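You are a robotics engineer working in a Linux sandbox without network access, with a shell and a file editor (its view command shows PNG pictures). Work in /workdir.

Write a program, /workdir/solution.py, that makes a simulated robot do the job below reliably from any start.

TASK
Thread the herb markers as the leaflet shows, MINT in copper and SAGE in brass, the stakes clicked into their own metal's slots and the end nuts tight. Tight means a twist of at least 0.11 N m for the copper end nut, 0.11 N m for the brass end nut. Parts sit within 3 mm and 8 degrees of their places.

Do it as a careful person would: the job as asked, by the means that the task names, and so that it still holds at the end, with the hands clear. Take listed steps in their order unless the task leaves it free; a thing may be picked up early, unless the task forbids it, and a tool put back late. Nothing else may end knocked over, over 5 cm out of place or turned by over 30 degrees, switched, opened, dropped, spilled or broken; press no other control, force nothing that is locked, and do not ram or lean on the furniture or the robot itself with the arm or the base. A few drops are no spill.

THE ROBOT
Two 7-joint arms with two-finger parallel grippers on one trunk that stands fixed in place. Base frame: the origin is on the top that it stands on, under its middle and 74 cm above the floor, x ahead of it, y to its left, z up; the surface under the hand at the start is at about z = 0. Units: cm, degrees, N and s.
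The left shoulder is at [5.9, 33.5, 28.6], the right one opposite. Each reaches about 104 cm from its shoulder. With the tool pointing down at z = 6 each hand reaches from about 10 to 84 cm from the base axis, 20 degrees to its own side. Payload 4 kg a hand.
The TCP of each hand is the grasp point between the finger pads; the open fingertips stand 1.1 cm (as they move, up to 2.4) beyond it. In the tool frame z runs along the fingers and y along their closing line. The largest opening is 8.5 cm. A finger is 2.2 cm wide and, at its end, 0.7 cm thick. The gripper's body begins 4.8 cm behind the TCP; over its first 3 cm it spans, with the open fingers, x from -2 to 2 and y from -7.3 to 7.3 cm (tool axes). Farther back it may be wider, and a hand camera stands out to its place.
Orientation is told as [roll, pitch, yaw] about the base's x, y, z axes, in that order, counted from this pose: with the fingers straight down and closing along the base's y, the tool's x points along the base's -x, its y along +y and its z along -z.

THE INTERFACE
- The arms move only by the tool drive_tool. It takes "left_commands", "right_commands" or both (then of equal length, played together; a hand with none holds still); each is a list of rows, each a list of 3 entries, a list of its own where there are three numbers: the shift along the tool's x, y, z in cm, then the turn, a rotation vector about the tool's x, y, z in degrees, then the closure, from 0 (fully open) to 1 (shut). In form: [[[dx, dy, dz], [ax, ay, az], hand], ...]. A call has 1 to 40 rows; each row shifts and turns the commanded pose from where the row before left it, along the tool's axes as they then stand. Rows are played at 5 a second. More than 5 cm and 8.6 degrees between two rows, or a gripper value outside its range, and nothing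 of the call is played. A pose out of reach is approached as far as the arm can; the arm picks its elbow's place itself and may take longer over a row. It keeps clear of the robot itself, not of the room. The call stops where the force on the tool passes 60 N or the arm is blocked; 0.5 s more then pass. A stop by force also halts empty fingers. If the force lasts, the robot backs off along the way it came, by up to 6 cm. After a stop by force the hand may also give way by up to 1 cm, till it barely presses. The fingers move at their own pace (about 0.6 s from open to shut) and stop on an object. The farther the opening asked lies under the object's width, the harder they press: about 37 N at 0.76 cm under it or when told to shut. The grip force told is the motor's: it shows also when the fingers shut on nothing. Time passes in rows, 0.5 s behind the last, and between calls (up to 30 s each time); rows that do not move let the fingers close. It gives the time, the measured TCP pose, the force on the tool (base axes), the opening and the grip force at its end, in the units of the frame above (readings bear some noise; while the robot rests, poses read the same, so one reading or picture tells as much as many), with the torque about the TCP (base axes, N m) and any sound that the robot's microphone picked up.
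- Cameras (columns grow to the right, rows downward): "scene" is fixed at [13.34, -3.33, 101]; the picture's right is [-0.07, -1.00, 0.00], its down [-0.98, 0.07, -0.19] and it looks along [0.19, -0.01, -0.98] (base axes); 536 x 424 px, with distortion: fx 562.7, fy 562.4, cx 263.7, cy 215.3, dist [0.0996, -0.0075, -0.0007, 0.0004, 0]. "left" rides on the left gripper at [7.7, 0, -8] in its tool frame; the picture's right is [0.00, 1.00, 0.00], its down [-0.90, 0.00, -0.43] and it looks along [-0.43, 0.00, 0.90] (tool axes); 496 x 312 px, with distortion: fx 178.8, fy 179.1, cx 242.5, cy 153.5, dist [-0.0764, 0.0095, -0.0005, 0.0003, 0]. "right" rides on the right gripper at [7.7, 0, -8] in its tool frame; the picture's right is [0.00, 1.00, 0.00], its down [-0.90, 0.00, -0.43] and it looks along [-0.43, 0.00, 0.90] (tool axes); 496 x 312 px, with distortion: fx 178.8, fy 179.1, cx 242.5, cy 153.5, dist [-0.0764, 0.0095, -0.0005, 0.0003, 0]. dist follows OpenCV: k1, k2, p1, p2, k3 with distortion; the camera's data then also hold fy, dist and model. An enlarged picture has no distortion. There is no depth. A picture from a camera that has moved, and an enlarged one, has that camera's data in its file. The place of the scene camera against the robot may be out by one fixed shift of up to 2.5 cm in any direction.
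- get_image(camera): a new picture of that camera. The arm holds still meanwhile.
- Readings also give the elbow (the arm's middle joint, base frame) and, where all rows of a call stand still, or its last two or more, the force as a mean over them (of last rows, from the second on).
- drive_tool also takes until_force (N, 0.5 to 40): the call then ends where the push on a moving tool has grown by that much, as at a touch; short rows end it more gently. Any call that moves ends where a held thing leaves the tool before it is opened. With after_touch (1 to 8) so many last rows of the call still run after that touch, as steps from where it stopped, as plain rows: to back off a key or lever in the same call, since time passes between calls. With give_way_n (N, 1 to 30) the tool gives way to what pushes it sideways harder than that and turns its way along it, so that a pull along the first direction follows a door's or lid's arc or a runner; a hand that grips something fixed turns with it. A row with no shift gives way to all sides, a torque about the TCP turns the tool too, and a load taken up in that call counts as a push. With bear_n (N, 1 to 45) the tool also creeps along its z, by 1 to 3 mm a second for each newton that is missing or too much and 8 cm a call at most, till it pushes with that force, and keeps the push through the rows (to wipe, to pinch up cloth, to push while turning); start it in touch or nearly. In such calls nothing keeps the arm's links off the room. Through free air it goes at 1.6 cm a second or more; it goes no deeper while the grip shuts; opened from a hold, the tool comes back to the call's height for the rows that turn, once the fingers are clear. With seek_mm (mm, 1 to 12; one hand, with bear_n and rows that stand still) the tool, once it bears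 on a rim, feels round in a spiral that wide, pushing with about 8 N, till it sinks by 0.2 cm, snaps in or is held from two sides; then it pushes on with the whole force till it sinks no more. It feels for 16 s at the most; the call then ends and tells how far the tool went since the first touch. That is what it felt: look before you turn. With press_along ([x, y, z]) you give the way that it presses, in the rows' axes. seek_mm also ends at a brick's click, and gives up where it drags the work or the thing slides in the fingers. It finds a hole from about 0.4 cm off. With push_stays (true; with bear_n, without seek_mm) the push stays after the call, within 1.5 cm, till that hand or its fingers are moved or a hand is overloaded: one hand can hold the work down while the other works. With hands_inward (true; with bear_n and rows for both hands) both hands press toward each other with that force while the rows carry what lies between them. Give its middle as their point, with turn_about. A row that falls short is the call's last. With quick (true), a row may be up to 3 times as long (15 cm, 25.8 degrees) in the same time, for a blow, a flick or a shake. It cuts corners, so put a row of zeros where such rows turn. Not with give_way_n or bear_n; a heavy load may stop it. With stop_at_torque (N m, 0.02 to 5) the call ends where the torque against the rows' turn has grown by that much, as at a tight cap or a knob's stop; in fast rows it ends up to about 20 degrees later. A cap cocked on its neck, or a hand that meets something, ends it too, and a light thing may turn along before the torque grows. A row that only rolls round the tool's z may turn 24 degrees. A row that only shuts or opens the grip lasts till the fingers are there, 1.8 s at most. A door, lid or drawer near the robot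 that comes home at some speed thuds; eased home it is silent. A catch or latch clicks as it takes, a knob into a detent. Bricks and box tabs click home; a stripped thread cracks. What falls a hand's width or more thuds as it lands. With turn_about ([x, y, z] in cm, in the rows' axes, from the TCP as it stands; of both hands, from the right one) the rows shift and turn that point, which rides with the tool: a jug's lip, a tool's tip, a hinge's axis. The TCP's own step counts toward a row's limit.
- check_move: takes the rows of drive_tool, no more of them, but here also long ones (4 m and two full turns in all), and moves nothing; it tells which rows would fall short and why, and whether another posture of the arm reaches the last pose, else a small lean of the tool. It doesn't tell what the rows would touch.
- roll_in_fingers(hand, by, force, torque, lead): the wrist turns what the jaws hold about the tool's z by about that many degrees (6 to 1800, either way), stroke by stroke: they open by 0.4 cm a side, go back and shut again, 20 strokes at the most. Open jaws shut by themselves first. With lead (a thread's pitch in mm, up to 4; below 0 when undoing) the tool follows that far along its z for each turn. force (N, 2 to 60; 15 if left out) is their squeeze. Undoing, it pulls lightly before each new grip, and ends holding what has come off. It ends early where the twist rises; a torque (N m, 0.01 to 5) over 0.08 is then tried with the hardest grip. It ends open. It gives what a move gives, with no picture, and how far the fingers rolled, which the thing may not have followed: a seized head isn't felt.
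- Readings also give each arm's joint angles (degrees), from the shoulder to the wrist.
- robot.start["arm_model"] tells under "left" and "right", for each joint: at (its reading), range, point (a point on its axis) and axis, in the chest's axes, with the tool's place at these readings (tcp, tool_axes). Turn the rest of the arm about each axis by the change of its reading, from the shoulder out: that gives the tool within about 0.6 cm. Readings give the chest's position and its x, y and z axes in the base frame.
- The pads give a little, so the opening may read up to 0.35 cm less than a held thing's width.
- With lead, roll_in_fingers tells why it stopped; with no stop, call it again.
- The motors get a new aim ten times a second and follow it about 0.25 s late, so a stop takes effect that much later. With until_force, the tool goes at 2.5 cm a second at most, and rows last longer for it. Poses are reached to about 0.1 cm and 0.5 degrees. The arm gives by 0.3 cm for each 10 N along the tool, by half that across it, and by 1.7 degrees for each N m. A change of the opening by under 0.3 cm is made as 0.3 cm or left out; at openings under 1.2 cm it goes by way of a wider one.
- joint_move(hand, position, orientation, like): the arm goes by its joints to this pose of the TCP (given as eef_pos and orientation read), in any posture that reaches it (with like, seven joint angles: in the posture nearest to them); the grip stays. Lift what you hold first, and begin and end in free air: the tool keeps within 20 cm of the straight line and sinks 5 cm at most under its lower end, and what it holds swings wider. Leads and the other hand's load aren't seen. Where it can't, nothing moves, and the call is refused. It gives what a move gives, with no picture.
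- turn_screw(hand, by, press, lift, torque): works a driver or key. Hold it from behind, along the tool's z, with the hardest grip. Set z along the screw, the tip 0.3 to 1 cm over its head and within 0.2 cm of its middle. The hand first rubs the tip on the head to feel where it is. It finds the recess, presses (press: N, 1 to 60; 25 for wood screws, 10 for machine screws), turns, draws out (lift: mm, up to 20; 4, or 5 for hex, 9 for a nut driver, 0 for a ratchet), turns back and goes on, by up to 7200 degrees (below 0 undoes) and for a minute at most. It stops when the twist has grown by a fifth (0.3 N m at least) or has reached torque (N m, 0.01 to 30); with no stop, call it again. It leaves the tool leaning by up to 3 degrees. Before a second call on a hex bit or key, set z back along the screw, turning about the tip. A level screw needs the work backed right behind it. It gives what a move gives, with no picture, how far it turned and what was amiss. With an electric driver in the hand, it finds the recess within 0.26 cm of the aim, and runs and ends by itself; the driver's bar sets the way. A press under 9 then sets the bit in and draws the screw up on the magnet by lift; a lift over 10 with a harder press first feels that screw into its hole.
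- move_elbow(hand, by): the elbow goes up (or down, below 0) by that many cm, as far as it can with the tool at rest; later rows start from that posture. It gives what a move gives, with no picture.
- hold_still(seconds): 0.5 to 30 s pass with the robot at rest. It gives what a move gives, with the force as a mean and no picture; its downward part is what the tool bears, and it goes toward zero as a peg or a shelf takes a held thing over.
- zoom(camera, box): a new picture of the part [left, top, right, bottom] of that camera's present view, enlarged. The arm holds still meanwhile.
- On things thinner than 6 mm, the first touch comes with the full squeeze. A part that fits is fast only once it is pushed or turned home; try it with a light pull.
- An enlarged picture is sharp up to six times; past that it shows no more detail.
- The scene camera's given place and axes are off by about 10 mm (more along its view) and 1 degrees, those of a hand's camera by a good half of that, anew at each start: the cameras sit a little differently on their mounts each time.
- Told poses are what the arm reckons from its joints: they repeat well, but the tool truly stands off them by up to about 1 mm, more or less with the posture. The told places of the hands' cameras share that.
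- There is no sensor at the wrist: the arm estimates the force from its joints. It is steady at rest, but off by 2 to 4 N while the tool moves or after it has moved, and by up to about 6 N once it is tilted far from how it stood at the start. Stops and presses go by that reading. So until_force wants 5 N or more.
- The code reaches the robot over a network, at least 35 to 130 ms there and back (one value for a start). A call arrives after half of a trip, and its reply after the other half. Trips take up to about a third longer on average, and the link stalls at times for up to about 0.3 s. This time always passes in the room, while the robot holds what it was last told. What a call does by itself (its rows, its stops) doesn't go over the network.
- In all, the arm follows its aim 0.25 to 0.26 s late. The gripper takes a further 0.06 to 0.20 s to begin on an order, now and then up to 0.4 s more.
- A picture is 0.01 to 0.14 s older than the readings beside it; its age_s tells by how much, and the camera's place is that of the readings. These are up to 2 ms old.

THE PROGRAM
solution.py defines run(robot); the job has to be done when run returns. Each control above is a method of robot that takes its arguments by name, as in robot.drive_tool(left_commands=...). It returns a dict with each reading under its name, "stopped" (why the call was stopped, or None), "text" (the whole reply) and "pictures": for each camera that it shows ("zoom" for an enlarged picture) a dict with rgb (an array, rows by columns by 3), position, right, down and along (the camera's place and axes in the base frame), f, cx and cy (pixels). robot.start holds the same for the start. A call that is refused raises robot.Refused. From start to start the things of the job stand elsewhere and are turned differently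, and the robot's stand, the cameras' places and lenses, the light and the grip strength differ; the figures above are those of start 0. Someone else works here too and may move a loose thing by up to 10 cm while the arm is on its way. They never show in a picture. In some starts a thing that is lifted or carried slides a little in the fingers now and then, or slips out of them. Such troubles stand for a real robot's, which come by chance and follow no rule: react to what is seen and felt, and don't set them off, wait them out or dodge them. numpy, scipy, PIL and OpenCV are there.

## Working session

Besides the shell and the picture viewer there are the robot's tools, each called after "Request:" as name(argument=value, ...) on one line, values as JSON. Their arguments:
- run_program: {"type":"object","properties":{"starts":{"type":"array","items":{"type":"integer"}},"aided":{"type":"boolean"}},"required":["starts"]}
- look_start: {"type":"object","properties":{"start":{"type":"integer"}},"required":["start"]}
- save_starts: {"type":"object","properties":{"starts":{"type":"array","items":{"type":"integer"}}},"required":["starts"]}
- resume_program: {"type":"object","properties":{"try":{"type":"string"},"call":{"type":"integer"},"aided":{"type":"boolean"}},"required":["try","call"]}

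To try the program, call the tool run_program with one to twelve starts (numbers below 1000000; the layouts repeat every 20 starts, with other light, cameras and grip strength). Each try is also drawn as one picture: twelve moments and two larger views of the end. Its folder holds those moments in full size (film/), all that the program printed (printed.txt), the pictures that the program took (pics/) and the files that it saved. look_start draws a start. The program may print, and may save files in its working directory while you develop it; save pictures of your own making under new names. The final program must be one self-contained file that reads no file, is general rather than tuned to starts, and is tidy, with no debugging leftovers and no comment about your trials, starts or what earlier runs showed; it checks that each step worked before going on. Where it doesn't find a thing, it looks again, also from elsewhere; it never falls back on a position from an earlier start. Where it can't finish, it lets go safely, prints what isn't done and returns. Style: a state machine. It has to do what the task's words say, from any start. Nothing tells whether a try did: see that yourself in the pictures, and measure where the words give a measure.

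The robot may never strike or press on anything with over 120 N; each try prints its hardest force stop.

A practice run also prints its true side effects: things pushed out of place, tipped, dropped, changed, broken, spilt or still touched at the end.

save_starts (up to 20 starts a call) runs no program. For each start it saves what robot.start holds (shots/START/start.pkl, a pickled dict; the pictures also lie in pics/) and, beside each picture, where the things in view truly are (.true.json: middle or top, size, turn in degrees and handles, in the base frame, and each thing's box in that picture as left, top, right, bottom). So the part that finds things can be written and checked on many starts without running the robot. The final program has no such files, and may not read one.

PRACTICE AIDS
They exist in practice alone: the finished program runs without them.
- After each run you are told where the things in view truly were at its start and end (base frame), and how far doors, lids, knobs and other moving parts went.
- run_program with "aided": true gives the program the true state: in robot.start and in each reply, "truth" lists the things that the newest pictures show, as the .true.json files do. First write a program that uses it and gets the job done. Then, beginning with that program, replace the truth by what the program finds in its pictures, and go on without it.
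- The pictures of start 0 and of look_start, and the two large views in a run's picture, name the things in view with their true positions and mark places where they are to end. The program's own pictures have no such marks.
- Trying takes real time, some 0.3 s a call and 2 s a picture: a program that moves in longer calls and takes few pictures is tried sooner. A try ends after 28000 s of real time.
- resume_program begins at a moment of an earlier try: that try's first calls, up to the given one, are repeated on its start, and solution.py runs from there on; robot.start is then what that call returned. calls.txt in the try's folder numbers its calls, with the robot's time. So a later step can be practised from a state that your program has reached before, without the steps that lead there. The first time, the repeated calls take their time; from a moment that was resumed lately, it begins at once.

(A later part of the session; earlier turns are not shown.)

View /workdir/v/m.png

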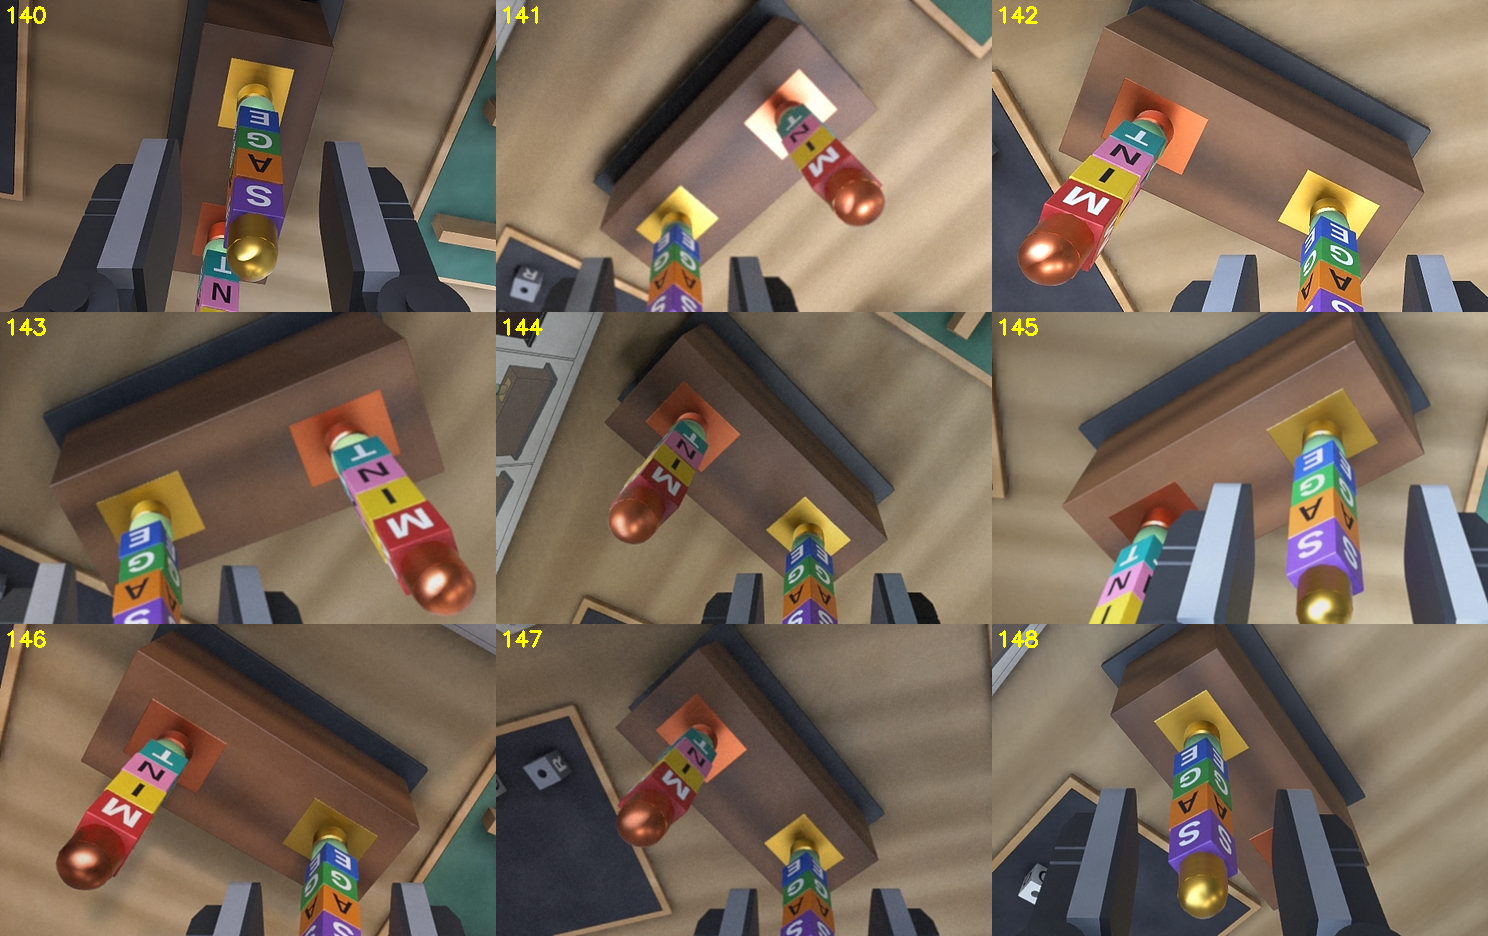

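```bash
cd /workdir && cat endpics.py && ls runs 2>/dev/null | tail -5; ls
```

```text
# endpics.py NNN [starts] : per try, close-ups of each cube just after threading, taken from the pictures alone
import sys,glob,re,json,cv2,numpy as np
runs=sorted(glob.glob(f'/workdir/runs/{sys.argv[1]}_start*'),key=lambda p:int(re.search(r'start(\d+)',p)[1]))
if sys.argv[2:]: runs=[p for p in runs if p.split('start')[1] in sys.argv[2:]]
ims=[]
for p in runs:
    fs=sorted(glob.glob(p+'/pics/*_zoom.png'),key=lambda f:int(f.split('/')[-1].split('_')[0]))
    im=cv2.imread(fs[-2]); cv2.putText(im,p.split('start')[1],(4,22),0,.7,(0,255,255),2); ims.append(im)
while len(ims)%3: ims.append(ims[0]*0)
cv2.imwrite('/workdir/v/m.png',np.vstack([np.hstack(ims[i:i+3]) for i in range(0,len(ims),3)]))
047_start144
047_start145
047_start146
047_start147
047_start148
__pycache__
build.sh
cmprec.py
data
dev
e1.py
e10.py
e2.py
e3.py
e4.py
e5.py
e6.py
e7.py
e8.py
e9.py
ed.py
endpics.py
evrec.py
lib.py
mkhand.py
mkrec.py
mkresume.py
mock.py
montage.py
moves.py
off.py
pics
plainpics.py
probe_roll.py
probe_roll2.py
runs
shots
show.py
showrec.py
solution.py
start0
summ.py
t1.py
t10.py
t100.py
t101.py
t102.py
t103.py
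t104.py
t105.py
t106.py
t107.py
t108.py
t109.py
t11.py
t110.py
t111.py
t112.py
t113.py
t114.py
t115.py
t12.py
t13.py
t14.py
t15.py
t16.py
t17.py
t18.py
t19.py
t2.py
t20.py
t21.py
t22.py
t23.py
t24.py
t25.py
t26.py
t27.py
t28.py
t3.py
t30.py
t31.py
t32.py
t33.py
t34.py
t35.py
t36.py
t37.py
t38.py
t39.py
t4.py
t40.py
t41.py
t42.py
t43.py
t44.py
t45.py
t46.py
t47.py
t48.py
t49.py
t5.py
t50.py
t51.py
t52.py
t53.py
t54.py
t55.py
t56.py
t57.py
t58.py
t59.py
t6.py
t60.py
t61.py
t62.py
t63.py
t64.py
t65.py
t66.py
t67.py
t68.py
t69.py
t7.py
t70.py
t71.py
t72.py
t73.py
t74.py
t75.py
t76.py
t77.py
t78.py
t79.py
t8.py
t80.py
t81.py
t82.py
t83.py
t84.py
t85.py
t86.py
t87.py
t88.py
t89.py
t9.py
t90.py
t91.py
t92.py
t93.py
t94.py
t95.py
t96.py
t97.py
t98.py
t99.py
tr.sh
v
```

```bash
cd /workdir && free -m
```

```text
               total        used        free      shared  buff/cache   available
Mem:            3984         404        3495          13         348        3580
Swap:              0           0           0
```

Request:
run_program(starts=[149,150,151,152,153,154,155,156,157])

```text
start 149: the program ran to its end; ended at 1442 s after 629 calls; force stops 0; side effects: none; picture: runs/048_start149/film.png
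truly, at the start (base frame, cm): threading jig middle [28.9, -2.1, 3.7], turned -19.0 degrees; round glass bead middle [17.3, -19.3, 1.0], turned -178.0 degrees; teal letter bead middle [16.5, 28.6, 1.2], turned 126.0 degrees; pink letter bead middle [23.3, 28.4, 1.7], turned -91.0 degrees; yellow letter bead middle [18.3, 16.1, 1.7], turned 53.0 degrees; red letter bead middle [16.7, 20.0, 1.2], turned 0.0 degrees; round glass bead middle [39.3, -41.1, 0.6], turned 166.0 degrees; blue letter bead middle [27.8, 12.6, 1.7], turned 16.0 degrees; green letter bead middle [28.3, 16.3, 1.7], turned 27.0 degrees; orange letter bead middle [23.8, 22.7, 1.7], turned 26.0 degrees; purple letter bead middle [22.2, 17.1, 1.7], turned -36.0 degrees; copper marker stake middle [28.0, -23.5, 2.8], turned -90.0 degrees; copper end nut middle [28.4, -37.9, 1.7], turned 14.0 degrees; brass marker stake middle [28.0, -29.0, 2.8], turned -90.0 degrees; brass end nut middle [23.0, -33.1, 1.7], turned 116.0 degrees; leaflet middle [53.1, -7.7, 13.3], turned -90.0 degrees
truly, at the end (base frame, cm): threading jig middle [28.9, -2.2, 3.7], turned -19.0 degrees; round glass bead middle [24.6, -0.8, 9.2], turned 127.0 degrees; teal letter bead middle [24.6, -0.7, 10.7], turned -110.0 degrees; pink letter bead middle [24.7, -0.7, 12.5], turned -109.0 degrees; yellow letter bead middle [24.6, -0.7, 14.3], turned 71.0 degrees; red letter bead middle [24.7, -0.7, 16.1], turned 71.0 degrees; round glass bead middle [33.2, -3.6, 9.2], turned -160.0 degrees; blue letter bead middle [33.2, -3.7, 10.7], turned 71.0 degrees; green letter bead middle [33.1, -3.7, 12.5], turned 71.0 degrees; orange letter bead middle [33.2, -3.7, 14.3], turned -18.0 degrees; purple letter bead middle [33.2, -3.6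, 16.1], turned -19.0 degrees; copper marker stake middle [24.7, -0.7, 9.5], turned -20.0 degrees; copper end nut middle [24.7, -0.7, 17.9], turned 67.0 degrees; brass marker stake middle [33.2, -3.6, 9.5], turned -20.0 degrees; brass end nut middle [33.2, -3.6, 17.9], turned -124.0 degrees; purple cloth middle [41.7, 43.4, 1.6], its own corners [[38.3, 54.6, 0.1], [32.9, 41.1, 1.3], [39.1, 27.6, 2.2], [52.8, 45.7, 0.1]], 37% lying open
PICK_PART: the fingers did not close on it

start 150: the program ran to its end; ended at 1322 s after 560 calls; force stops 0; side effects: none; picture: runs/048_start150/film.png
truly, at the start (base frame, cm): threading jig middle [29.6, -1.0, 3.7], turned -173.0 degrees; round glass bead middle [33.2, -40.9, 1.4], turned -5.0 degrees; teal letter bead middle [40.2, 23.4, 1.7], turned -27.0 degrees; pink letter bead middle [42.1, 15.4, 1.3], turned -51.0 degrees; yellow letter bead middle [28.2, 27.8, 1.7], turned 160.0 degrees; red letter bead middle [26.2, 9.9, 1.7], turned 128.0 degrees; round glass bead middle [34.1, -19.3, 0.6], turned -139.0 degrees; blue letter bead middle [24.6, 22.3, 1.7], turned 169.0 degrees; green letter bead middle [24.1, 27.0, 1.7], turned 86.0 degrees; orange letter bead middle [20.9, 17.4, 0.9], turned 88.0 degrees; purple letter bead middle [21.5, 13.4, 0.9], turned -2.0 degrees; copper marker stake middle [31.7, -25.4, 2.8], turned -85.0 degrees; copper end nut middle [45.3, -24.2, 0.9], turned 16.0 degrees; brass marker stake middle [32.1, -30.9, 2.8], turned -85.0 degrees; brass end nut middle [26.7, -22.6, 1.7], turned 83.0 degrees; leaflet middle [54.8, 5.5, 13.3], turned -92.0 degrees
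truly, at the end (base frame, cm): threading jig middle [29.6, -1.0, 3.7], turned -173.0 degrees; round glass bead middle [34.0, -0.5, 9.2], turned 99.0 degrees; teal letter bead middle [34.0, -0.4, 10.7], turned -84.0 degrees; pink letter bead middle [34.1, -0.4, 12.5], turned -84.0 degrees; yellow letter bead middle [34.0, -0.4, 14.3], turned -172.0 degrees; red letter bead middle [34.1, -0.4, 16.1], turned -172.0 degrees; round glass bead middle [25.1, -1.5, 9.2], turned -107.0 degrees; blue letter bead middle [25.1, -1.4, 10.7], turned -174.0 degrees; green letter bead middle [25.1, -1.5, 12.5], turned 96.0 degrees; orange letter bead middle [25.2, -1.5, 14.3], turned 97.0 degrees; purple letter bead middle [25.2, -1.4, 16.1], turned 7.0 degrees; copper marker stake middle [34.0, -0.4, 9.5], turned 7.0 degrees; copper end nut middle [34.0, -0.4, 17.9], turned -167.0 degrees; brass marker stake middle [25.1, -1.5, 9.5], turned 7.0 degrees; brass end nut middle [25.1, -1.5, 17.9], turned 80.0 degrees; purple cloth middle [46.7, 43.4, 1.6], its own corners [[43.3, 54.6, 0.1], [37.9, 41.1, 1.3], [44.1, 27.6, 2.2], [57.8, 45.7, 0.1]], 37% lying open

start 151: the program ran to its end; ended at 1556 s after 661 calls; force stops 0; side effects: none; picture: runs/048_start151/film.png
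truly, at the start (base frame, cm): threading jig middle [31.7, 0.6, 3.7], turned -14.0 degrees; round glass bead middle [31.4, -31.2, 0.6], turned 17.0 degrees; teal letter bead middle [31.5, 34.9, 1.7], turned 130.0 degrees; pink letter bead middle [23.6, 29.8, 1.7], turned 144.0 degrees; yellow letter bead middle [41.2, 30.2, 1.7], turned -11.0 degrees; red letter bead middle [32.1, 41.1, 0.9], turned -9.0 degrees; round glass bead middle [20.0, -10.1, 0.9], turned -86.0 degrees; blue letter bead middle [21.6, 39.6, 0.9], turned 94.0 degrees; green letter bead middle [24.2, 36.5, 1.7], turned 15.0 degrees; orange letter bead middle [29.1, 24.3, 1.7], turned -123.0 degrees; purple letter bead middle [25.4, 20.0, 1.7], turned 132.0 degrees; copper marker stake middle [32.5, -12.9, 2.8], turned -89.0 degrees; copper end nut middle [23.3, -26.0, 1.7], turned 150.0 degrees; brass marker stake middle [32.6, -18.4, 2.8], turned -89.0 degrees; brass end nut middle [38.7, -27.1, 1.7], turned 177.0 degrees; grey letter bead middle [38.3, 20.8, 1.7], turned -78.0 degrees
truly, at the end (base frame, cm): threading jig middle [31.8, 0.6, 3.7], turned -14.0 degrees; round glass bead middle [27.4, 1.8, 9.2], turned 103.0 degrees; teal letter bead middle [27.4, 1.7, 10.7], turned 76.0 degrees; pink letter bead middle [27.5, 1.7, 12.5], turned 167.0 degrees; yellow letter bead middle [27.5, 1.7, 14.3], turned -104.0 degrees; red letter bead middle [27.5, 1.7, 16.1], turned -104.0 degrees; round glass bead middle [36.2, -0.4, 9.2], turned 11.0 degrees; blue letter bead middle [36.2, -0.4, 10.7], turned -14.0 degrees; green letter bead middle [36.2, -0.4, 12.5], turned -14.0 degrees; orange letter bead middle [36.2, -0.4, 14.3], turned -103.0 degrees; purple letter bead middle [36.2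, -0.4, 16.1], turned 167.0 degrees; copper marker stake middle [27.4, 1.7, 9.5], turned -14.0 degrees; copper end nut middle [27.4, 1.7, 17.9], turned -31.0 degrees; brass marker stake middle [36.1, -0.5, 9.5], turned -14.0 degrees; brass end nut middle [36.1, -0.5, 17.9], turned 59.0 degrees; teal t-shirt middle [38.0, -43.7, 3.2], its own corners (two of the hem, then the upper outer ends) [[38.5, -51.6, 0.1], [37.6, -44.4, 0.1], [47.8, -38.7, 0.1], [30.3, -49.2, 0.1]], the middle of its top edge [40.2, -35.3, 0.5], 20% lying open
SET_DOWN: it has slipped out of the fingers

start 152: the program ran to its end; ended at 1391 s after 581 calls; force stops 0; side effects: none; picture: runs/048_start152/film.png
truly, at the start (base frame, cm): threading jig middle [31.1, 8.4, 3.7], turned 1.0 degrees; round glass bead middle [37.2, -31.2, 0.6], turned 62.0 degrees; teal letter bead middle [36.7, 31.7, 1.7], turned -177.0 degrees; pink letter bead middle [26.6, 15.8, 0.9], turned -178.0 degrees; yellow letter bead middle [42.2, 20.2, 0.9], turned -156.0 degrees; red letter bead middle [22.0, 30.6, 1.4], turned -59.0 degrees; round glass bead middle [23.1, -25.7, 1.4], turned -91.0 degrees; blue letter bead middle [31.6, 35.7, 1.7], turned -165.0 degrees; green letter bead middle [24.0, 24.7, 1.7], turned 126.0 degrees; orange letter bead middle [41.9, 29.8, 1.3], turned -54.0 degrees; purple letter bead middle [21.8, 17.5, 0.9], turned -10.0 degrees; copper marker stake middle [33.0, -13.5, 2.8], turned -90.0 degrees; copper end nut middle [30.0, -31.3, 0.9], turned 55.0 degrees; brass marker stake middle [33.0, -19.0, 2.8], turned -90.0 degrees; brass end nut middle [43.2, -23.9, 1.7], turned 166.0 degrees; green bead board middle [32.9, -20.0, 1.3], turned -90.0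 degrees
truly, at the end (base frame, cm): threading jig middle [31.1, 8.3, 3.7], turned 1.0 degrees; round glass bead middle [35.7, 8.4, 9.2], turned 136.0 degrees; teal letter bead middle [26.7, 8.3, 10.7], turned -179.0 degrees; pink letter bead middle [26.7, 8.2, 12.5], turned -179.0 degrees; yellow letter bead middle [26.7, 8.3, 14.3], turned -179.0 degrees; red letter bead middle [26.7, 8.3, 16.1], turned 2.0 degrees; round glass bead middle [26.7, 8.3, 9.2], turned -146.0 degrees; blue letter bead middle [35.7, 8.4, 10.7], turned -179.0 degrees; green letter bead middle [35.7, 8.4, 12.5], turned 92.0 degrees; orange letter bead middle [35.7, 8.4, 14.3], turned -89.0 degrees; purple letter bead middle [35.7, 8.3, 16.1], turned 0.0 degrees; copper marker stake middle [26.6, 8.3, 9.5], turned 0.0 degrees; copper end nut middle [26.6, 8.3, 17.9], turned 172.0 degrees; brass marker stake middle [35.6, 8.4, 9.5], turned -1.0 degrees; brass end nut middle [35.6, 8.4, 17.9], turned 61.0 degrees; teal t-shirt middle [38.0, -43.7, 3.2], its own corners (two of the hem, then the upper outer ends) [[38.5, -51.6, 0.1], [37.6, -44.4, 0.1], [47.8, -38.7, 0.1], [30.3, -49.2, 0.1]], the middle of its top edge [40.2, -35.3, 0.5], 20% lying open

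start 153: the program ran to its end; ended at 1498 s after 639 calls; force stops 0; side effects: none; picture: runs/048_start153/film.png
truly, at the start (base frame, cm): threading jig middle [27.2, 0.0, 3.7], turned -170.0 degrees; round glass bead middle [45.2, -29.4, 0.6], turned -97.0 degrees; teal letter bead middle [42.1, 12.8, 0.9], turned -32.0 degrees; pink letter bead middle [29.2, 33.4, 1.7], turned -17.0 degrees; yellow letter bead middle [33.8, 37.2, 0.9], turned 163.0 degrees; red letter bead middle [29.8, 17.1, 1.7], turned 126.0 degrees; round glass bead middle [31.1, -36.5, 0.6], turned 76.0 degrees; blue letter bead middle [24.3, 12.5, 1.7], turned 157.0 degrees; green letter bead middle [42.1, 25.6, 0.9], turned -99.0 degrees; orange letter bead middle [30.4, 27.0, 1.7], turned -115.0 degrees; purple letter bead middle [25.2, 16.4, 1.7], turned 65.0 degrees; copper marker stake middle [31.7, -18.0, 2.8], turned -90.0 degrees; copper end nut middle [37.5, -30.0, 1.7], turned -46.0 degrees; brass marker stake middle [31.7, -23.5, 2.8], turned -90.0 degrees; brass end nut middle [30.0, -29.0, 1.7], turned -155.0 degrees; grey letter bead middle [37.6, 16.7, 1.7], turned -74.0 degrees
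truly, at the end (base frame, cm): threading jig middle [27.2, -0.1, 3.7], turned -170.0 degrees; round glass bead middle [31.7, 0.8, 9.2], turned -34.0 degrees; teal letter bead middle [31.7, 0.8, 10.7], turned 10.0 degrees; pink letter bead middle [31.7, 0.8, 12.5], turned 11.0 degrees; yellow letter bead middle [31.7, 0.8, 14.3], turned -78.0 degrees; red letter bead middle [31.7, 0.8, 16.1], turned 101.0 degrees; round glass bead middle [22.8, -0.8, 9.2], turned 167.0 degrees; blue letter bead middle [22.9, -0.9, 10.7], turned -171.0 degrees; green letter bead middle [22.8, -0.9, 12.5], turned -80.0 degrees; orange letter bead middle [22.9, -0.9, 14.3], turned -170.0 degrees; purple letter bead middle [22.9, -0.9, 16.1], turned 101.0 degrees; copper marker stake middle [31.7, 0.7, 9.5], turned 10.0 degrees; copper end nut middle [31.7, 0.7, 17.9], turned 48.0 degrees; brass marker stake middle [22.8, -0.8, 9.5], turned 10.0 degrees; brass end nut middle [22.8, -0.8, 17.9], turned 32.0 degrees; teal t-shirt middle [38.0, -48.7, 3.2], its own corners (two of the hem, then the upper outer ends) [[38.5, -56.6, 0.1], [37.6, -49.4, 0.1], [47.8, -43.7, 0.1], [30.3, -54.2, 0.1]], the middle of its top edge [40.2, -40.3, 0.5], 20% lying open
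PICK_PART: the fingers did not close on it
THREAD: the brass end nut did not find the rod

start 154: the program ran to its end; ended at 1519 s after 648 calls; force stops 0; side effects: none; picture: runs/048_start154/film.png
truly, at the start (base frame, cm): threading jig middle [28.6, 4.0, 3.7], turned -147.0 degrees; round glass bead middle [38.5, -28.8, 1.4], turned 37.0 degrees; teal letter bead middle [33.7, 18.5, 1.7], turned -17.0 degrees; pink letter bead middle [32.7, 36.0, 1.7], turned -78.0 degrees; yellow letter bead middle [22.7, 16.3, 0.9], turned -39.0 degrees; red letter bead middle [38.6, 31.8, 1.7], turned -161.0 degrees; round glass bead middle [20.3, -12.1, 0.9], turned 94.0 degrees; blue letter bead middle [25.8, 41.8, 0.9], turned -146.0 degrees; green letter bead middle [32.0, 31.4, 1.7], turned 16.0 degrees; orange letter bead middle [20.4, 28.1, 0.9], turned 89.0 degrees; purple letter bead middle [27.4, 16.1, 0.9], turned -105.0 degrees; copper marker stake middle [32.4, -12.9, 2.8], turned -90.0 degrees; copper end nut middle [43.1, -13.5, 1.7], turned 59.0 degrees; brass marker stake middle [32.4, -18.4, 2.8], turned -90.0 degrees; brass end nut middle [27.2, -24.8, 1.7], turned 148.0 degrees; white letter bead middle [37.4, 25.9, 1.7], turned -87.0 degrees
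truly, at the end (base frame, cm): threading jig middle [28.6, 3.9, 3.7], turned -147.0 degrees; round glass bead middle [24.9, 1.5, 9.2], turned 92.0 degrees; teal letter bead middle [32.3, 6.4, 10.7], turned -56.0 degrees; pink letter bead middle [32.4, 6.4, 12.5], turned -147.0 degrees; yellow letter bead middle [32.4, 6.4, 14.3], turned -56.0 degrees; red letter bead middle [32.4, 6.4, 16.1], turned 124.0 degrees; round glass bead middle [32.3, 6.4, 9.2], turned 120.0 degrees; blue letter bead middle [24.9, 1.5, 10.7], turned 123.0 degrees; green letter bead middle [24.9, 1.4, 12.5], turned -57.0 degrees; orange letter bead middle [24.9, 1.4, 14.3], turned -56.0 degrees; purple letter bead middle [24.9, 1.5, 16.1], turned -58.0 degrees; copper marker stake middle [32.4, 6.4, 9.5], turned 33.0 degrees; copper end nut middle [32.4, 6.4, 17.9], turned -79.0 degrees; brass marker stake middle [24.8, 1.5, 9.5], turned 35.0 degrees; brass end nut middle [24.8, 1.5, 17.9], turned 170.0 degrees; teal t-shirt middle [38.0, -43.7, 3.2], its own corners (two of the hem, then the upper outer ends) [[38.4, -51.6, 0.1], [37.6, -44.4, 0.1], [47.8, -38.8, 0.1], [30.3, -49.2, 0.1]], the middle of its top edge [40.2, -35.3, 0.5], 20% lying open

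start 155: the program ran to its end; ended at 1397 s after 607 calls; force stops 0; side effects: none; picture: runs/048_start155/film.png
truly, at the start (base frame, cm): threading jig middle [34.2, -8.0, 3.7], turned 39.0 degrees; round glass bead middle [36.5, -35.8, 1.4], turned -95.0 degrees; teal letter bead middle [27.8, 14.3, 1.7], turned -161.0 degrees; pink letter bead middle [28.1, 28.8, 1.7], turned 5.0 degrees; yellow letter bead middle [24.1, 8.7, 1.7], turned -53.0 degrees; red letter bead middle [28.9, 4.8, 0.9], turned 155.0 degrees; round glass bead middle [26.9, -36.0, 1.4], turned -153.0 degrees; blue letter bead middle [28.3, 22.1, 1.7], turned -151.0 degrees; green letter bead middle [34.9, 24.5, 1.7], turned 152.0 degrees; orange letter bead middle [32.8, 12.6, 1.7], turned -66.0 degrees; purple letter bead middle [20.7, 20.9, 0.9], turned 78.0 degrees; copper marker stake middle [32.5, -24.1, 2.8], turned -91.0 degrees; copper end nut middle [45.4, -28.5, 0.9], turned -40.0 degrees; brass marker stake middle [32.4, -29.6, 2.8], turned -91.0 degrees; brass end nut middle [42.9, -37.2, 1.7], turned 116.0 degrees; leaflet middle [57.7, -3.4, 13.3], turned -90.0 degrees
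truly, at the end (base frame, cm): threading jig middle [34.3, -8.1, 3.7], turned 39.0 degrees; round glass bead middle [37.8, -5.2, 9.2], turned -33.0 degrees; teal letter bead middle [30.8, -10.9, 10.7], turned -142.0 degrees; pink letter bead middle [30.8, -10.9, 12.5], turned -51.0 degrees; yellow letter bead middle [30.8, -10.8, 14.3], turned -51.0 degrees; red letter bead middle [30.8, -10.8, 16.1], turned 129.0 degrees; round glass bead middle [30.7, -10.9, 9.2], turned 175.0 degrees; blue letter bead middle [37.7, -5.3, 10.7], turned -141.0 degrees; green letter bead middle [37.8, -5.2, 12.5], turned 130.0 degrees; orange letter bead middle [37.8, -5.2, 14.3], turned -50.0 degrees; purple letter bead middle [37.7, -5.3, 16.1], turned -49.0 degrees; copper marker stake middle [30.8, -10.9, 9.5], turned 39.0 degrees; copper end nut middle [30.8, -10.9, 17.9], turned 156.0 degrees; brass marker stake middle [37.7, -5.2, 9.5], turned 40.0 degrees; brass end nut middle [37.7, -5.2, 17.9], turned 14.0 degrees; purple cloth middle [46.7, 43.4, 1.6], its own corners [[43.3, 54.6, 0.1], [37.9, 41.1, 1.3], [44.1, 27.6, 2.2], [57.8, 45.7, 0.1]], 37% lying open

start 156: the program ran to its end; ended at 1673 s after 747 calls; force stops 0; side effects: none; picture: runs/048_start156/film.png
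truly, at the start (base frame, cm): threading jig middle [23.7, 2.9, 3.7], turned 172.0 degrees; round glass bead middle [12.5, -29.1, 1.4], turned 138.0 degrees; teal letter bead middle [11.7, 16.2, 0.9], turned 129.0 degrees; pink letter bead middle [24.8, 14.4, 0.9], turned -44.0 degrees; yellow letter bead middle [13.1, 20.1, 1.7], turned -21.0 degrees; red letter bead middle [16.7, 21.3, 1.7], turned -59.0 degrees; round glass bead middle [31.0, -21.5, 1.4], turned 74.0 degrees; blue letter bead middle [13.3, 30.7, 1.7], turned 38.0 degrees; green letter bead middle [13.4, 34.5, 1.7], turned -34.0 degrees; orange letter bead middle [22.1, 37.5, 1.7], turned -111.0 degrees; purple letter bead middle [11.4, 26.1, 0.9], turned -120.0 degrees; copper marker stake middle [22.7, -12.9, 2.8], turned -88.0 degrees; copper end nut middle [32.8, -26.7, 1.7], turned 31.0 degrees; brass marker stake middle [22.9, -18.4, 2.8], turned -88.0 degrees; brass end nut middle [9.7, -5.8, 0.8], turned -164.0 degrees; leaflet middle [47.3, 2.2, 13.3], turned -90.0 degrees
truly, at the end (base frame, cm): threading jig middle [23.8, 2.9, 3.7], turned 172.0 degrees; round glass bead middle [19.3, 3.6, 9.2], turned 63.0 degrees; teal letter bead middle [28.3, 2.3, 10.7], turned 171.0 degrees; pink letter bead middle [28.2, 2.3, 12.5], turned -8.0 degrees; yellow letter bead middle [28.3, 2.3, 14.3], turned -8.0 degrees; red letter bead middle [28.3, 2.3, 16.1], turned -99.0 degrees; round glass bead middle [28.3, 2.3, 9.2], turned 55.0 degrees; blue letter bead middle [19.4, 3.5, 10.7], turned 82.0 degrees; green letter bead middle [19.3, 3.6, 12.5], turned -9.0 degrees; orange letter bead middle [19.3, 3.6, 14.3], turned 82.0 degrees; purple letter bead middle [19.3, 3.6, 16.1], turned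 172.0 degrees; copper marker stake middle [28.2, 2.3, 9.5], turned -6.0 degrees; copper end nut middle [28.2, 2.3, 17.9], turned -117.0 degrees; brass marker stake middle [19.3, 3.5, 9.5], turned -7.0 degrees; brass end nut middle [19.3, 3.5, 17.9], turned 130.0 degrees; teal t-shirt middle [28.0, -43.7, 3.2], its own corners (two of the hem, then the upper outer ends) [[28.5, -51.6, 0.1], [27.6, -44.4, 0.1], [37.8, -38.7, 0.1], [20.3, -49.2, 0.1]], the middle of its top edge [30.2, -35.3, 0.5], 20% lying open

start 157: the program ran to its end; ended at 1441 s after 603 calls; force stops 0; side effects: none; picture: runs/048_start157/film.png
truly, at the start (base frame, cm): threading jig middle [38.5, -3.4, 3.7], turned 64.0 degrees; round glass bead middle [27.2, -34.6, 1.4], turned -30.0 degrees; teal letter bead middle [47.2, 17.3, 0.9], turned 4.0 degrees; pink letter bead middle [36.8, 13.5, 1.7], turned -147.0 degrees; yellow letter bead middle [31.2, 32.9, 1.7], turned -114.0 degrees; red letter bead middle [45.8, 11.1, 0.9], turned 64.0 degrees; round glass bead middle [44.0, -33.8, 1.4], turned 122.0 degrees; blue letter bead middle [33.1, 21.6, 1.7], turned -172.0 degrees; green letter bead middle [39.6, 32.3, 1.7], turned 153.0 degrees; orange letter bead middle [25.4, 16.7, 0.9], turned -67.0 degrees; purple letter bead middle [25.7, 33.7, 0.9], turned 163.0 degrees; copper marker stake middle [38.0, -18.5, 2.8], turned -90.0 degrees; copper end nut middle [49.6, -36.4, 0.9], turned -168.0 degrees; brass marker stake middle [38.0, -24.0, 2.8], turned -90.0 degrees; brass end nut middle [42.4, -27.7, 1.7], turned -35.0 degrees; grey letter bead middle [42.4, 15.7, 1.7], turned -80.0 degrees
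truly, at the end (base frame, cm): threading jig middle [38.5, -3.4, 3.7], turned 64.0 degrees; round glass bead middle [40.5, 0.5, 9.2], turned -52.0 degrees; teal letter bead middle [36.6, -7.5, 10.7], turned -27.0 degrees; pink letter bead middle [36.5, -7.5, 12.5], turned -116.0 degrees; yellow letter bead middle [36.6, -7.4, 14.3], turned -116.0 degrees; red letter bead middle [36.6, -7.4, 16.1], turned 64.0 degrees; round glass bead middle [36.6, -7.5, 9.2], turned 118.0 degrees; blue letter bead middle [40.5, 0.6, 10.7], turned -116.0 degrees; green letter bead middle [40.5, 0.6, 12.5], turned 154.0 degrees; orange letter bead middle [40.5, 0.6, 14.3], turned 63.0 degrees; purple letter bead middle [40.5, 0.7, 16.1], turned -115.0 degrees; copper marker stake middle [36.5, -7.5, 9.5], turned 65.0 degrees; copper end nut middle [36.5, -7.5, 17.9], turned -86.0 degrees; brass marker stake middle [40.4, 0.6, 9.5], turned 64.0 degrees; brass end nut middle [40.4, 0.6, 17.9], turned 84.0 degrees; teal t-shirt middle [43.0, -48.7, 3.2], its own corners (two of the hem, then the upper outer ends) [[43.4, -56.6, 0.1], [42.6, -49.4, 0.1], [52.8, -43.8, 0.1], [35.3, -54.2, 0.1]], the middle of its top edge [45.2, -40.3, 0.5], 20% lying open
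```

```bash
cd /workdir && python3 endpics.py 048 && for d in runs/047_start* runs/048_start*; do echo "== $d"; cat $d/printed.txt; grep -ci "thud" $d/calls.txt; done; head -5 runs/048_start151/calls.txt; ls runs/048_start151
```

```text
== runs/047_start140
0
== runs/047_start141
0
== runs/047_start142
PICK_PART: it has slipped out of the fingers
0
== runs/047_start143
0
== runs/047_start144
0
== runs/047_start145
PICK_PART: the fingers did not close on it
0
== runs/047_start146
PICK_PART: the fingers did not close on it
0
== runs/047_start147
0
== runs/047_start148
0
== runs/048_start149
PICK_PART: the fingers did not close on it
0
== runs/048_start150
0
== runs/048_start151
SET_DOWN: it has slipped out of the fingers
0
== runs/048_start152
0
== runs/048_start153
PICK_PART: the fingers did not close on it
THREAD: the brass end nut did not find the rod
0
== runs/048_start154
0
== runs/048_start155
0
== runs/048_start156
0
== runs/048_start157
0
1 4.5 s joint_move
2 8.6 s joint_move
3 8.8 s zoom
4 8.9 s get_image
5 11.1 s joint_move
calls.txt
film
film.png
pics
printed.txt
solution.py
```

View /workdir/v/m.png

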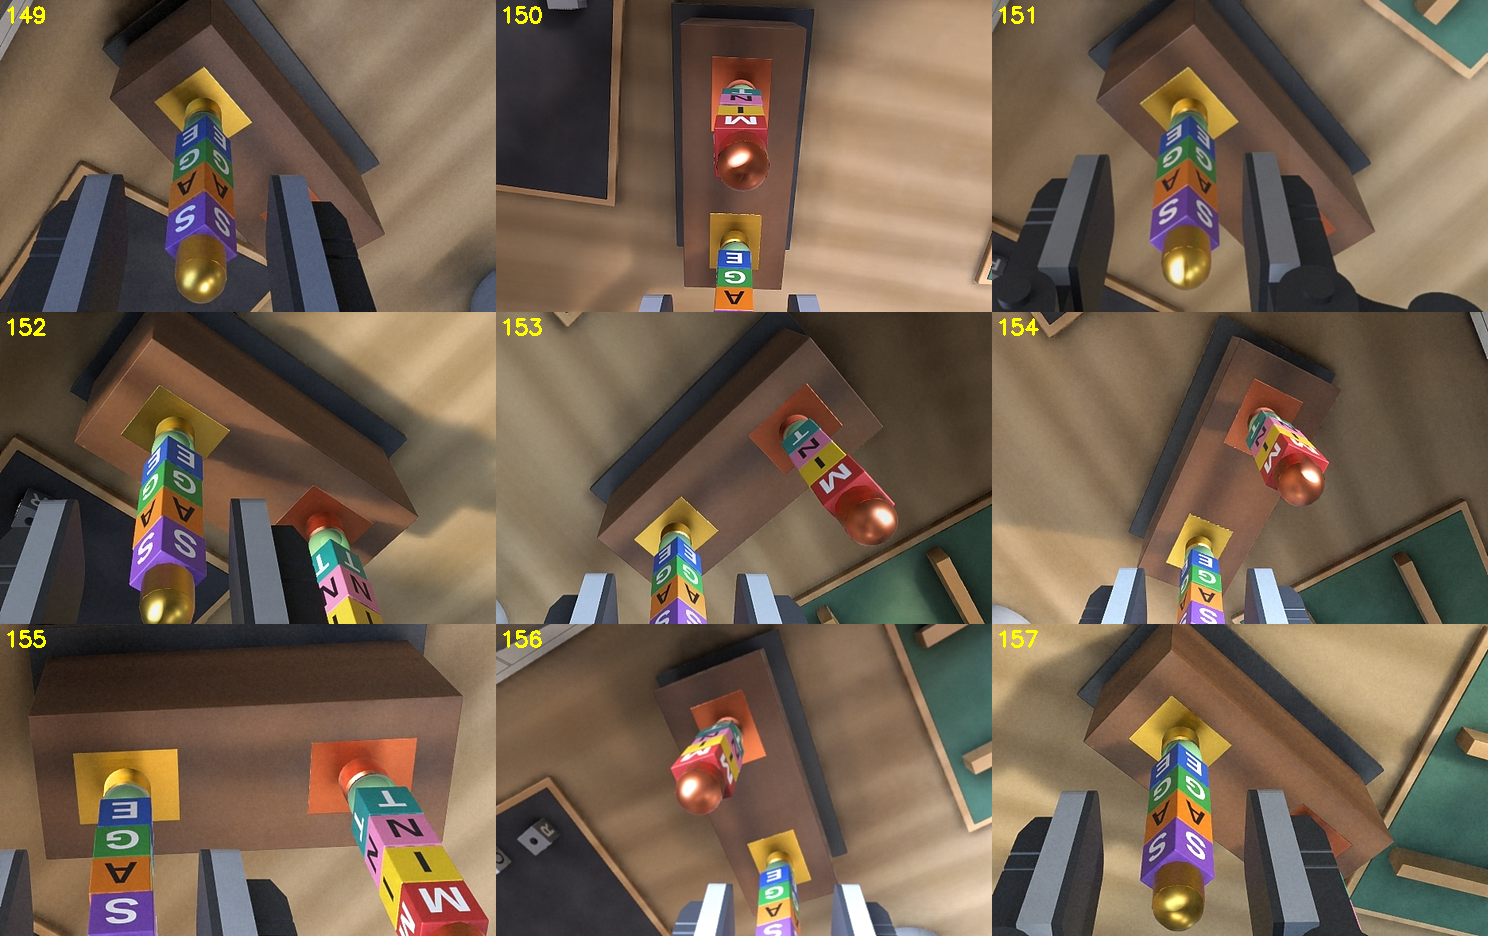

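```bash
cd /workdir && ls runs/048_start149/film | tail -5 && ls runs/048_start149/pics | sort -n | tail -24 && tail -40 runs/048_start149/calls.txt
```

```text
07_583s.png
08_804s.png
09_996s.png
10_1304s.png
11_1442s.png
594_zoom.json
594_zoom.png
600_zoom.json
600_zoom.png
602_zoom.json
602_zoom.png
605_zoom.json
605_zoom.png
609_zoom.json
609_zoom.png
613_zoom.json
613_zoom.png
614_zoom.json
614_zoom.png
623_zoom.json
623_zoom.png
624_zoom.json
624_zoom.png
628_zoom.json
628_zoom.png
677_zoom.json
677_zoom.png
678_zoom.json
678_zoom.png
589 1240.7 s drive_tool
590 1248.2 s roll_in_fingers
591 1252.0 s drive_tool
592 1259.4 s roll_in_fingers
593 1263.0 s drive_tool
594 1270.2 s roll_in_fingers
595 1273.8 s drive_tool
596 1281.2 s roll_in_fingers
597 1285.0 s drive_tool
598 1292.6 s roll_in_fingers
599 1296.3 s drive_tool
600 1303.8 s roll_in_fingers
601 1307.6 s drive_tool
602 1315.1 s roll_in_fingers
603 1318.6 s drive_tool
604 1326.1 s roll_in_fingers
605 1329.9 s drive_tool
606 1337.4 s roll_in_fingers
607 1341.0 s drive_tool
608 1348.2 s roll_in_fingers
609 1351.9 s drive_tool
610 1359.1 s roll_in_fingers
611 1362.9 s drive_tool
612 1370.3 s roll_in_fingers
613 1374.1 s drive_tool
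614 1381.6 s roll_in_fingers
615 1385.4 s drive_tool
616 1392.8 s roll_in_fingers
617 1396.4 s drive_tool
618 1403.9 s roll_in_fingers
619 1407.7 s drive_tool
620 1415.1 s roll_in_fingers
621 1418.9 s drive_tool
622 1432.2 s roll_in_fingers
623 1433.2 s drive_tool
624 1434.4 s drive_tool
625 1435.6 s drive_tool
626 1435.6 s zoom
627 1435.9 s zoom
628 1441.5 s joint_move
```

View /workdir/runs/048_start151/film.png

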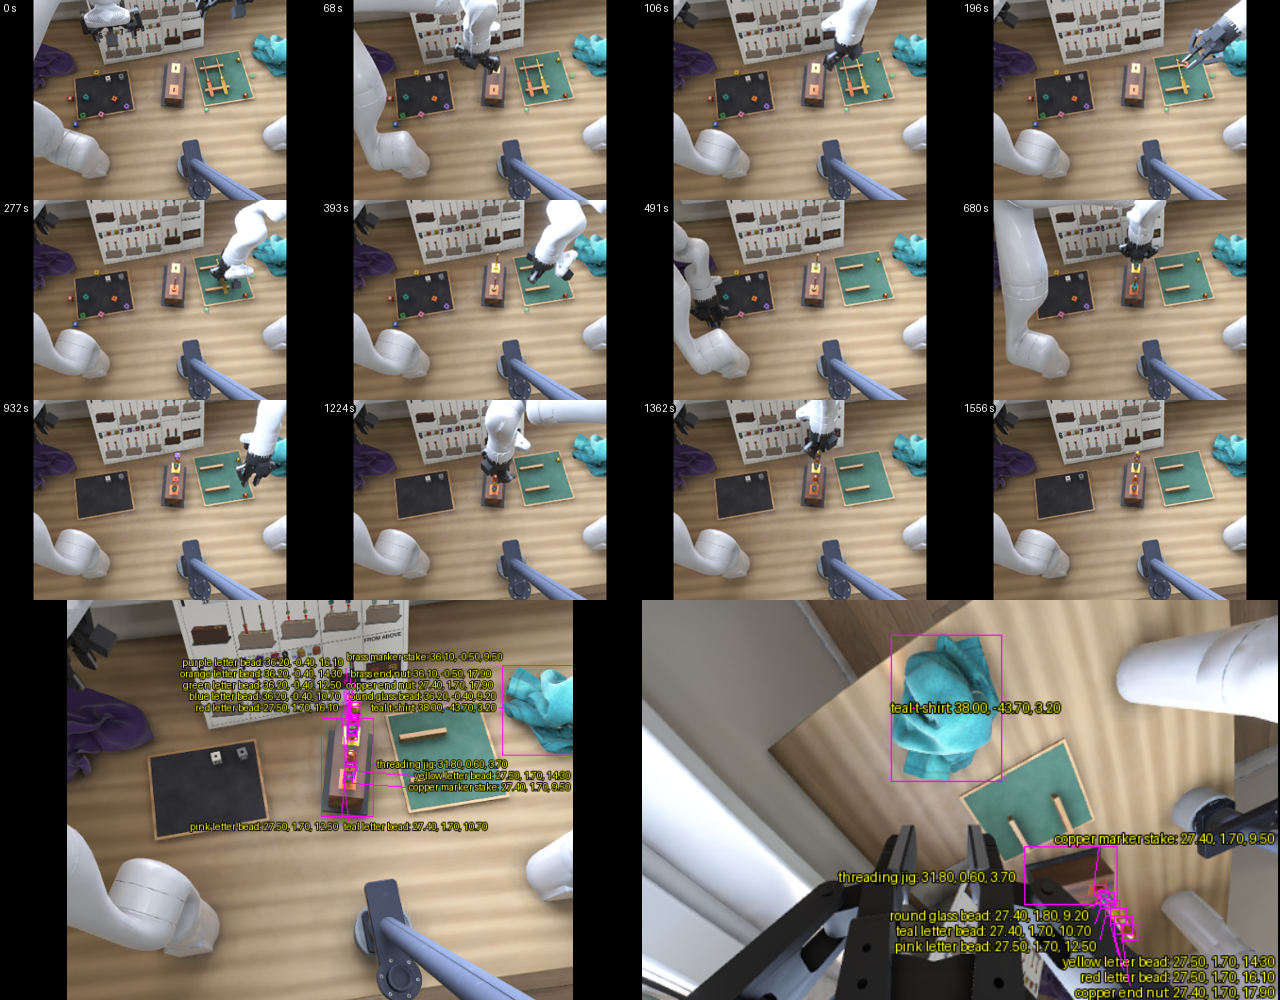

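```bash
cd /workdir && cat > t116.py <<'E'
import re,glob,cv2,numpy as np
ims=[]
for run in ['047_start140','047_start145','047_start148','048_start149','048_start151','048_start152','048_start157','048_start150','048_start156']:
    p='runs/'+run
    calls=[l.split() for l in open(p+'/calls.txt') if l.strip()]
    names=[c[3] for c in calls]
    rolls=[i for i,n in enumerate(names) if n=='roll_in_fingers']
    gaps=[(b-a,a) for a,b in zip(rolls,rolls[1:])]
    end=max(gaps)[1]
    k=sum(1 for n in names[:end] if n=='zoom')
    fs=sorted(glob.glob(p+'/pics/*_zoom.png'),key=lambda f:int(f.split('/')[-1].split('_')[0]))
    print(run,len(fs),names.count('zoom'),k,len(rolls))
    im=cv2.imread(fs[k]); im=cv2.resize(im,(496,312)); cv2.putText(im,run[-3:],(4,22),0,.7,(0,255,255),2); ims.append(im)
cv2.imwrite('v/m2.png',np.vstack([np.hstack(ims[i:i+3]) for i in range(0,9,3)]))
E
python3 t116.py
```

```text
047_start140 156 156 132 45
047_start145 205 205 187 45
047_start148 174 174 161 42
048_start149 165 165 149 42
048_start151 174 174 161 42
048_start152 149 149 138 42
048_start157 154 154 143 44
048_start150 146 146 133 42
048_start156 190 190 171 42
```

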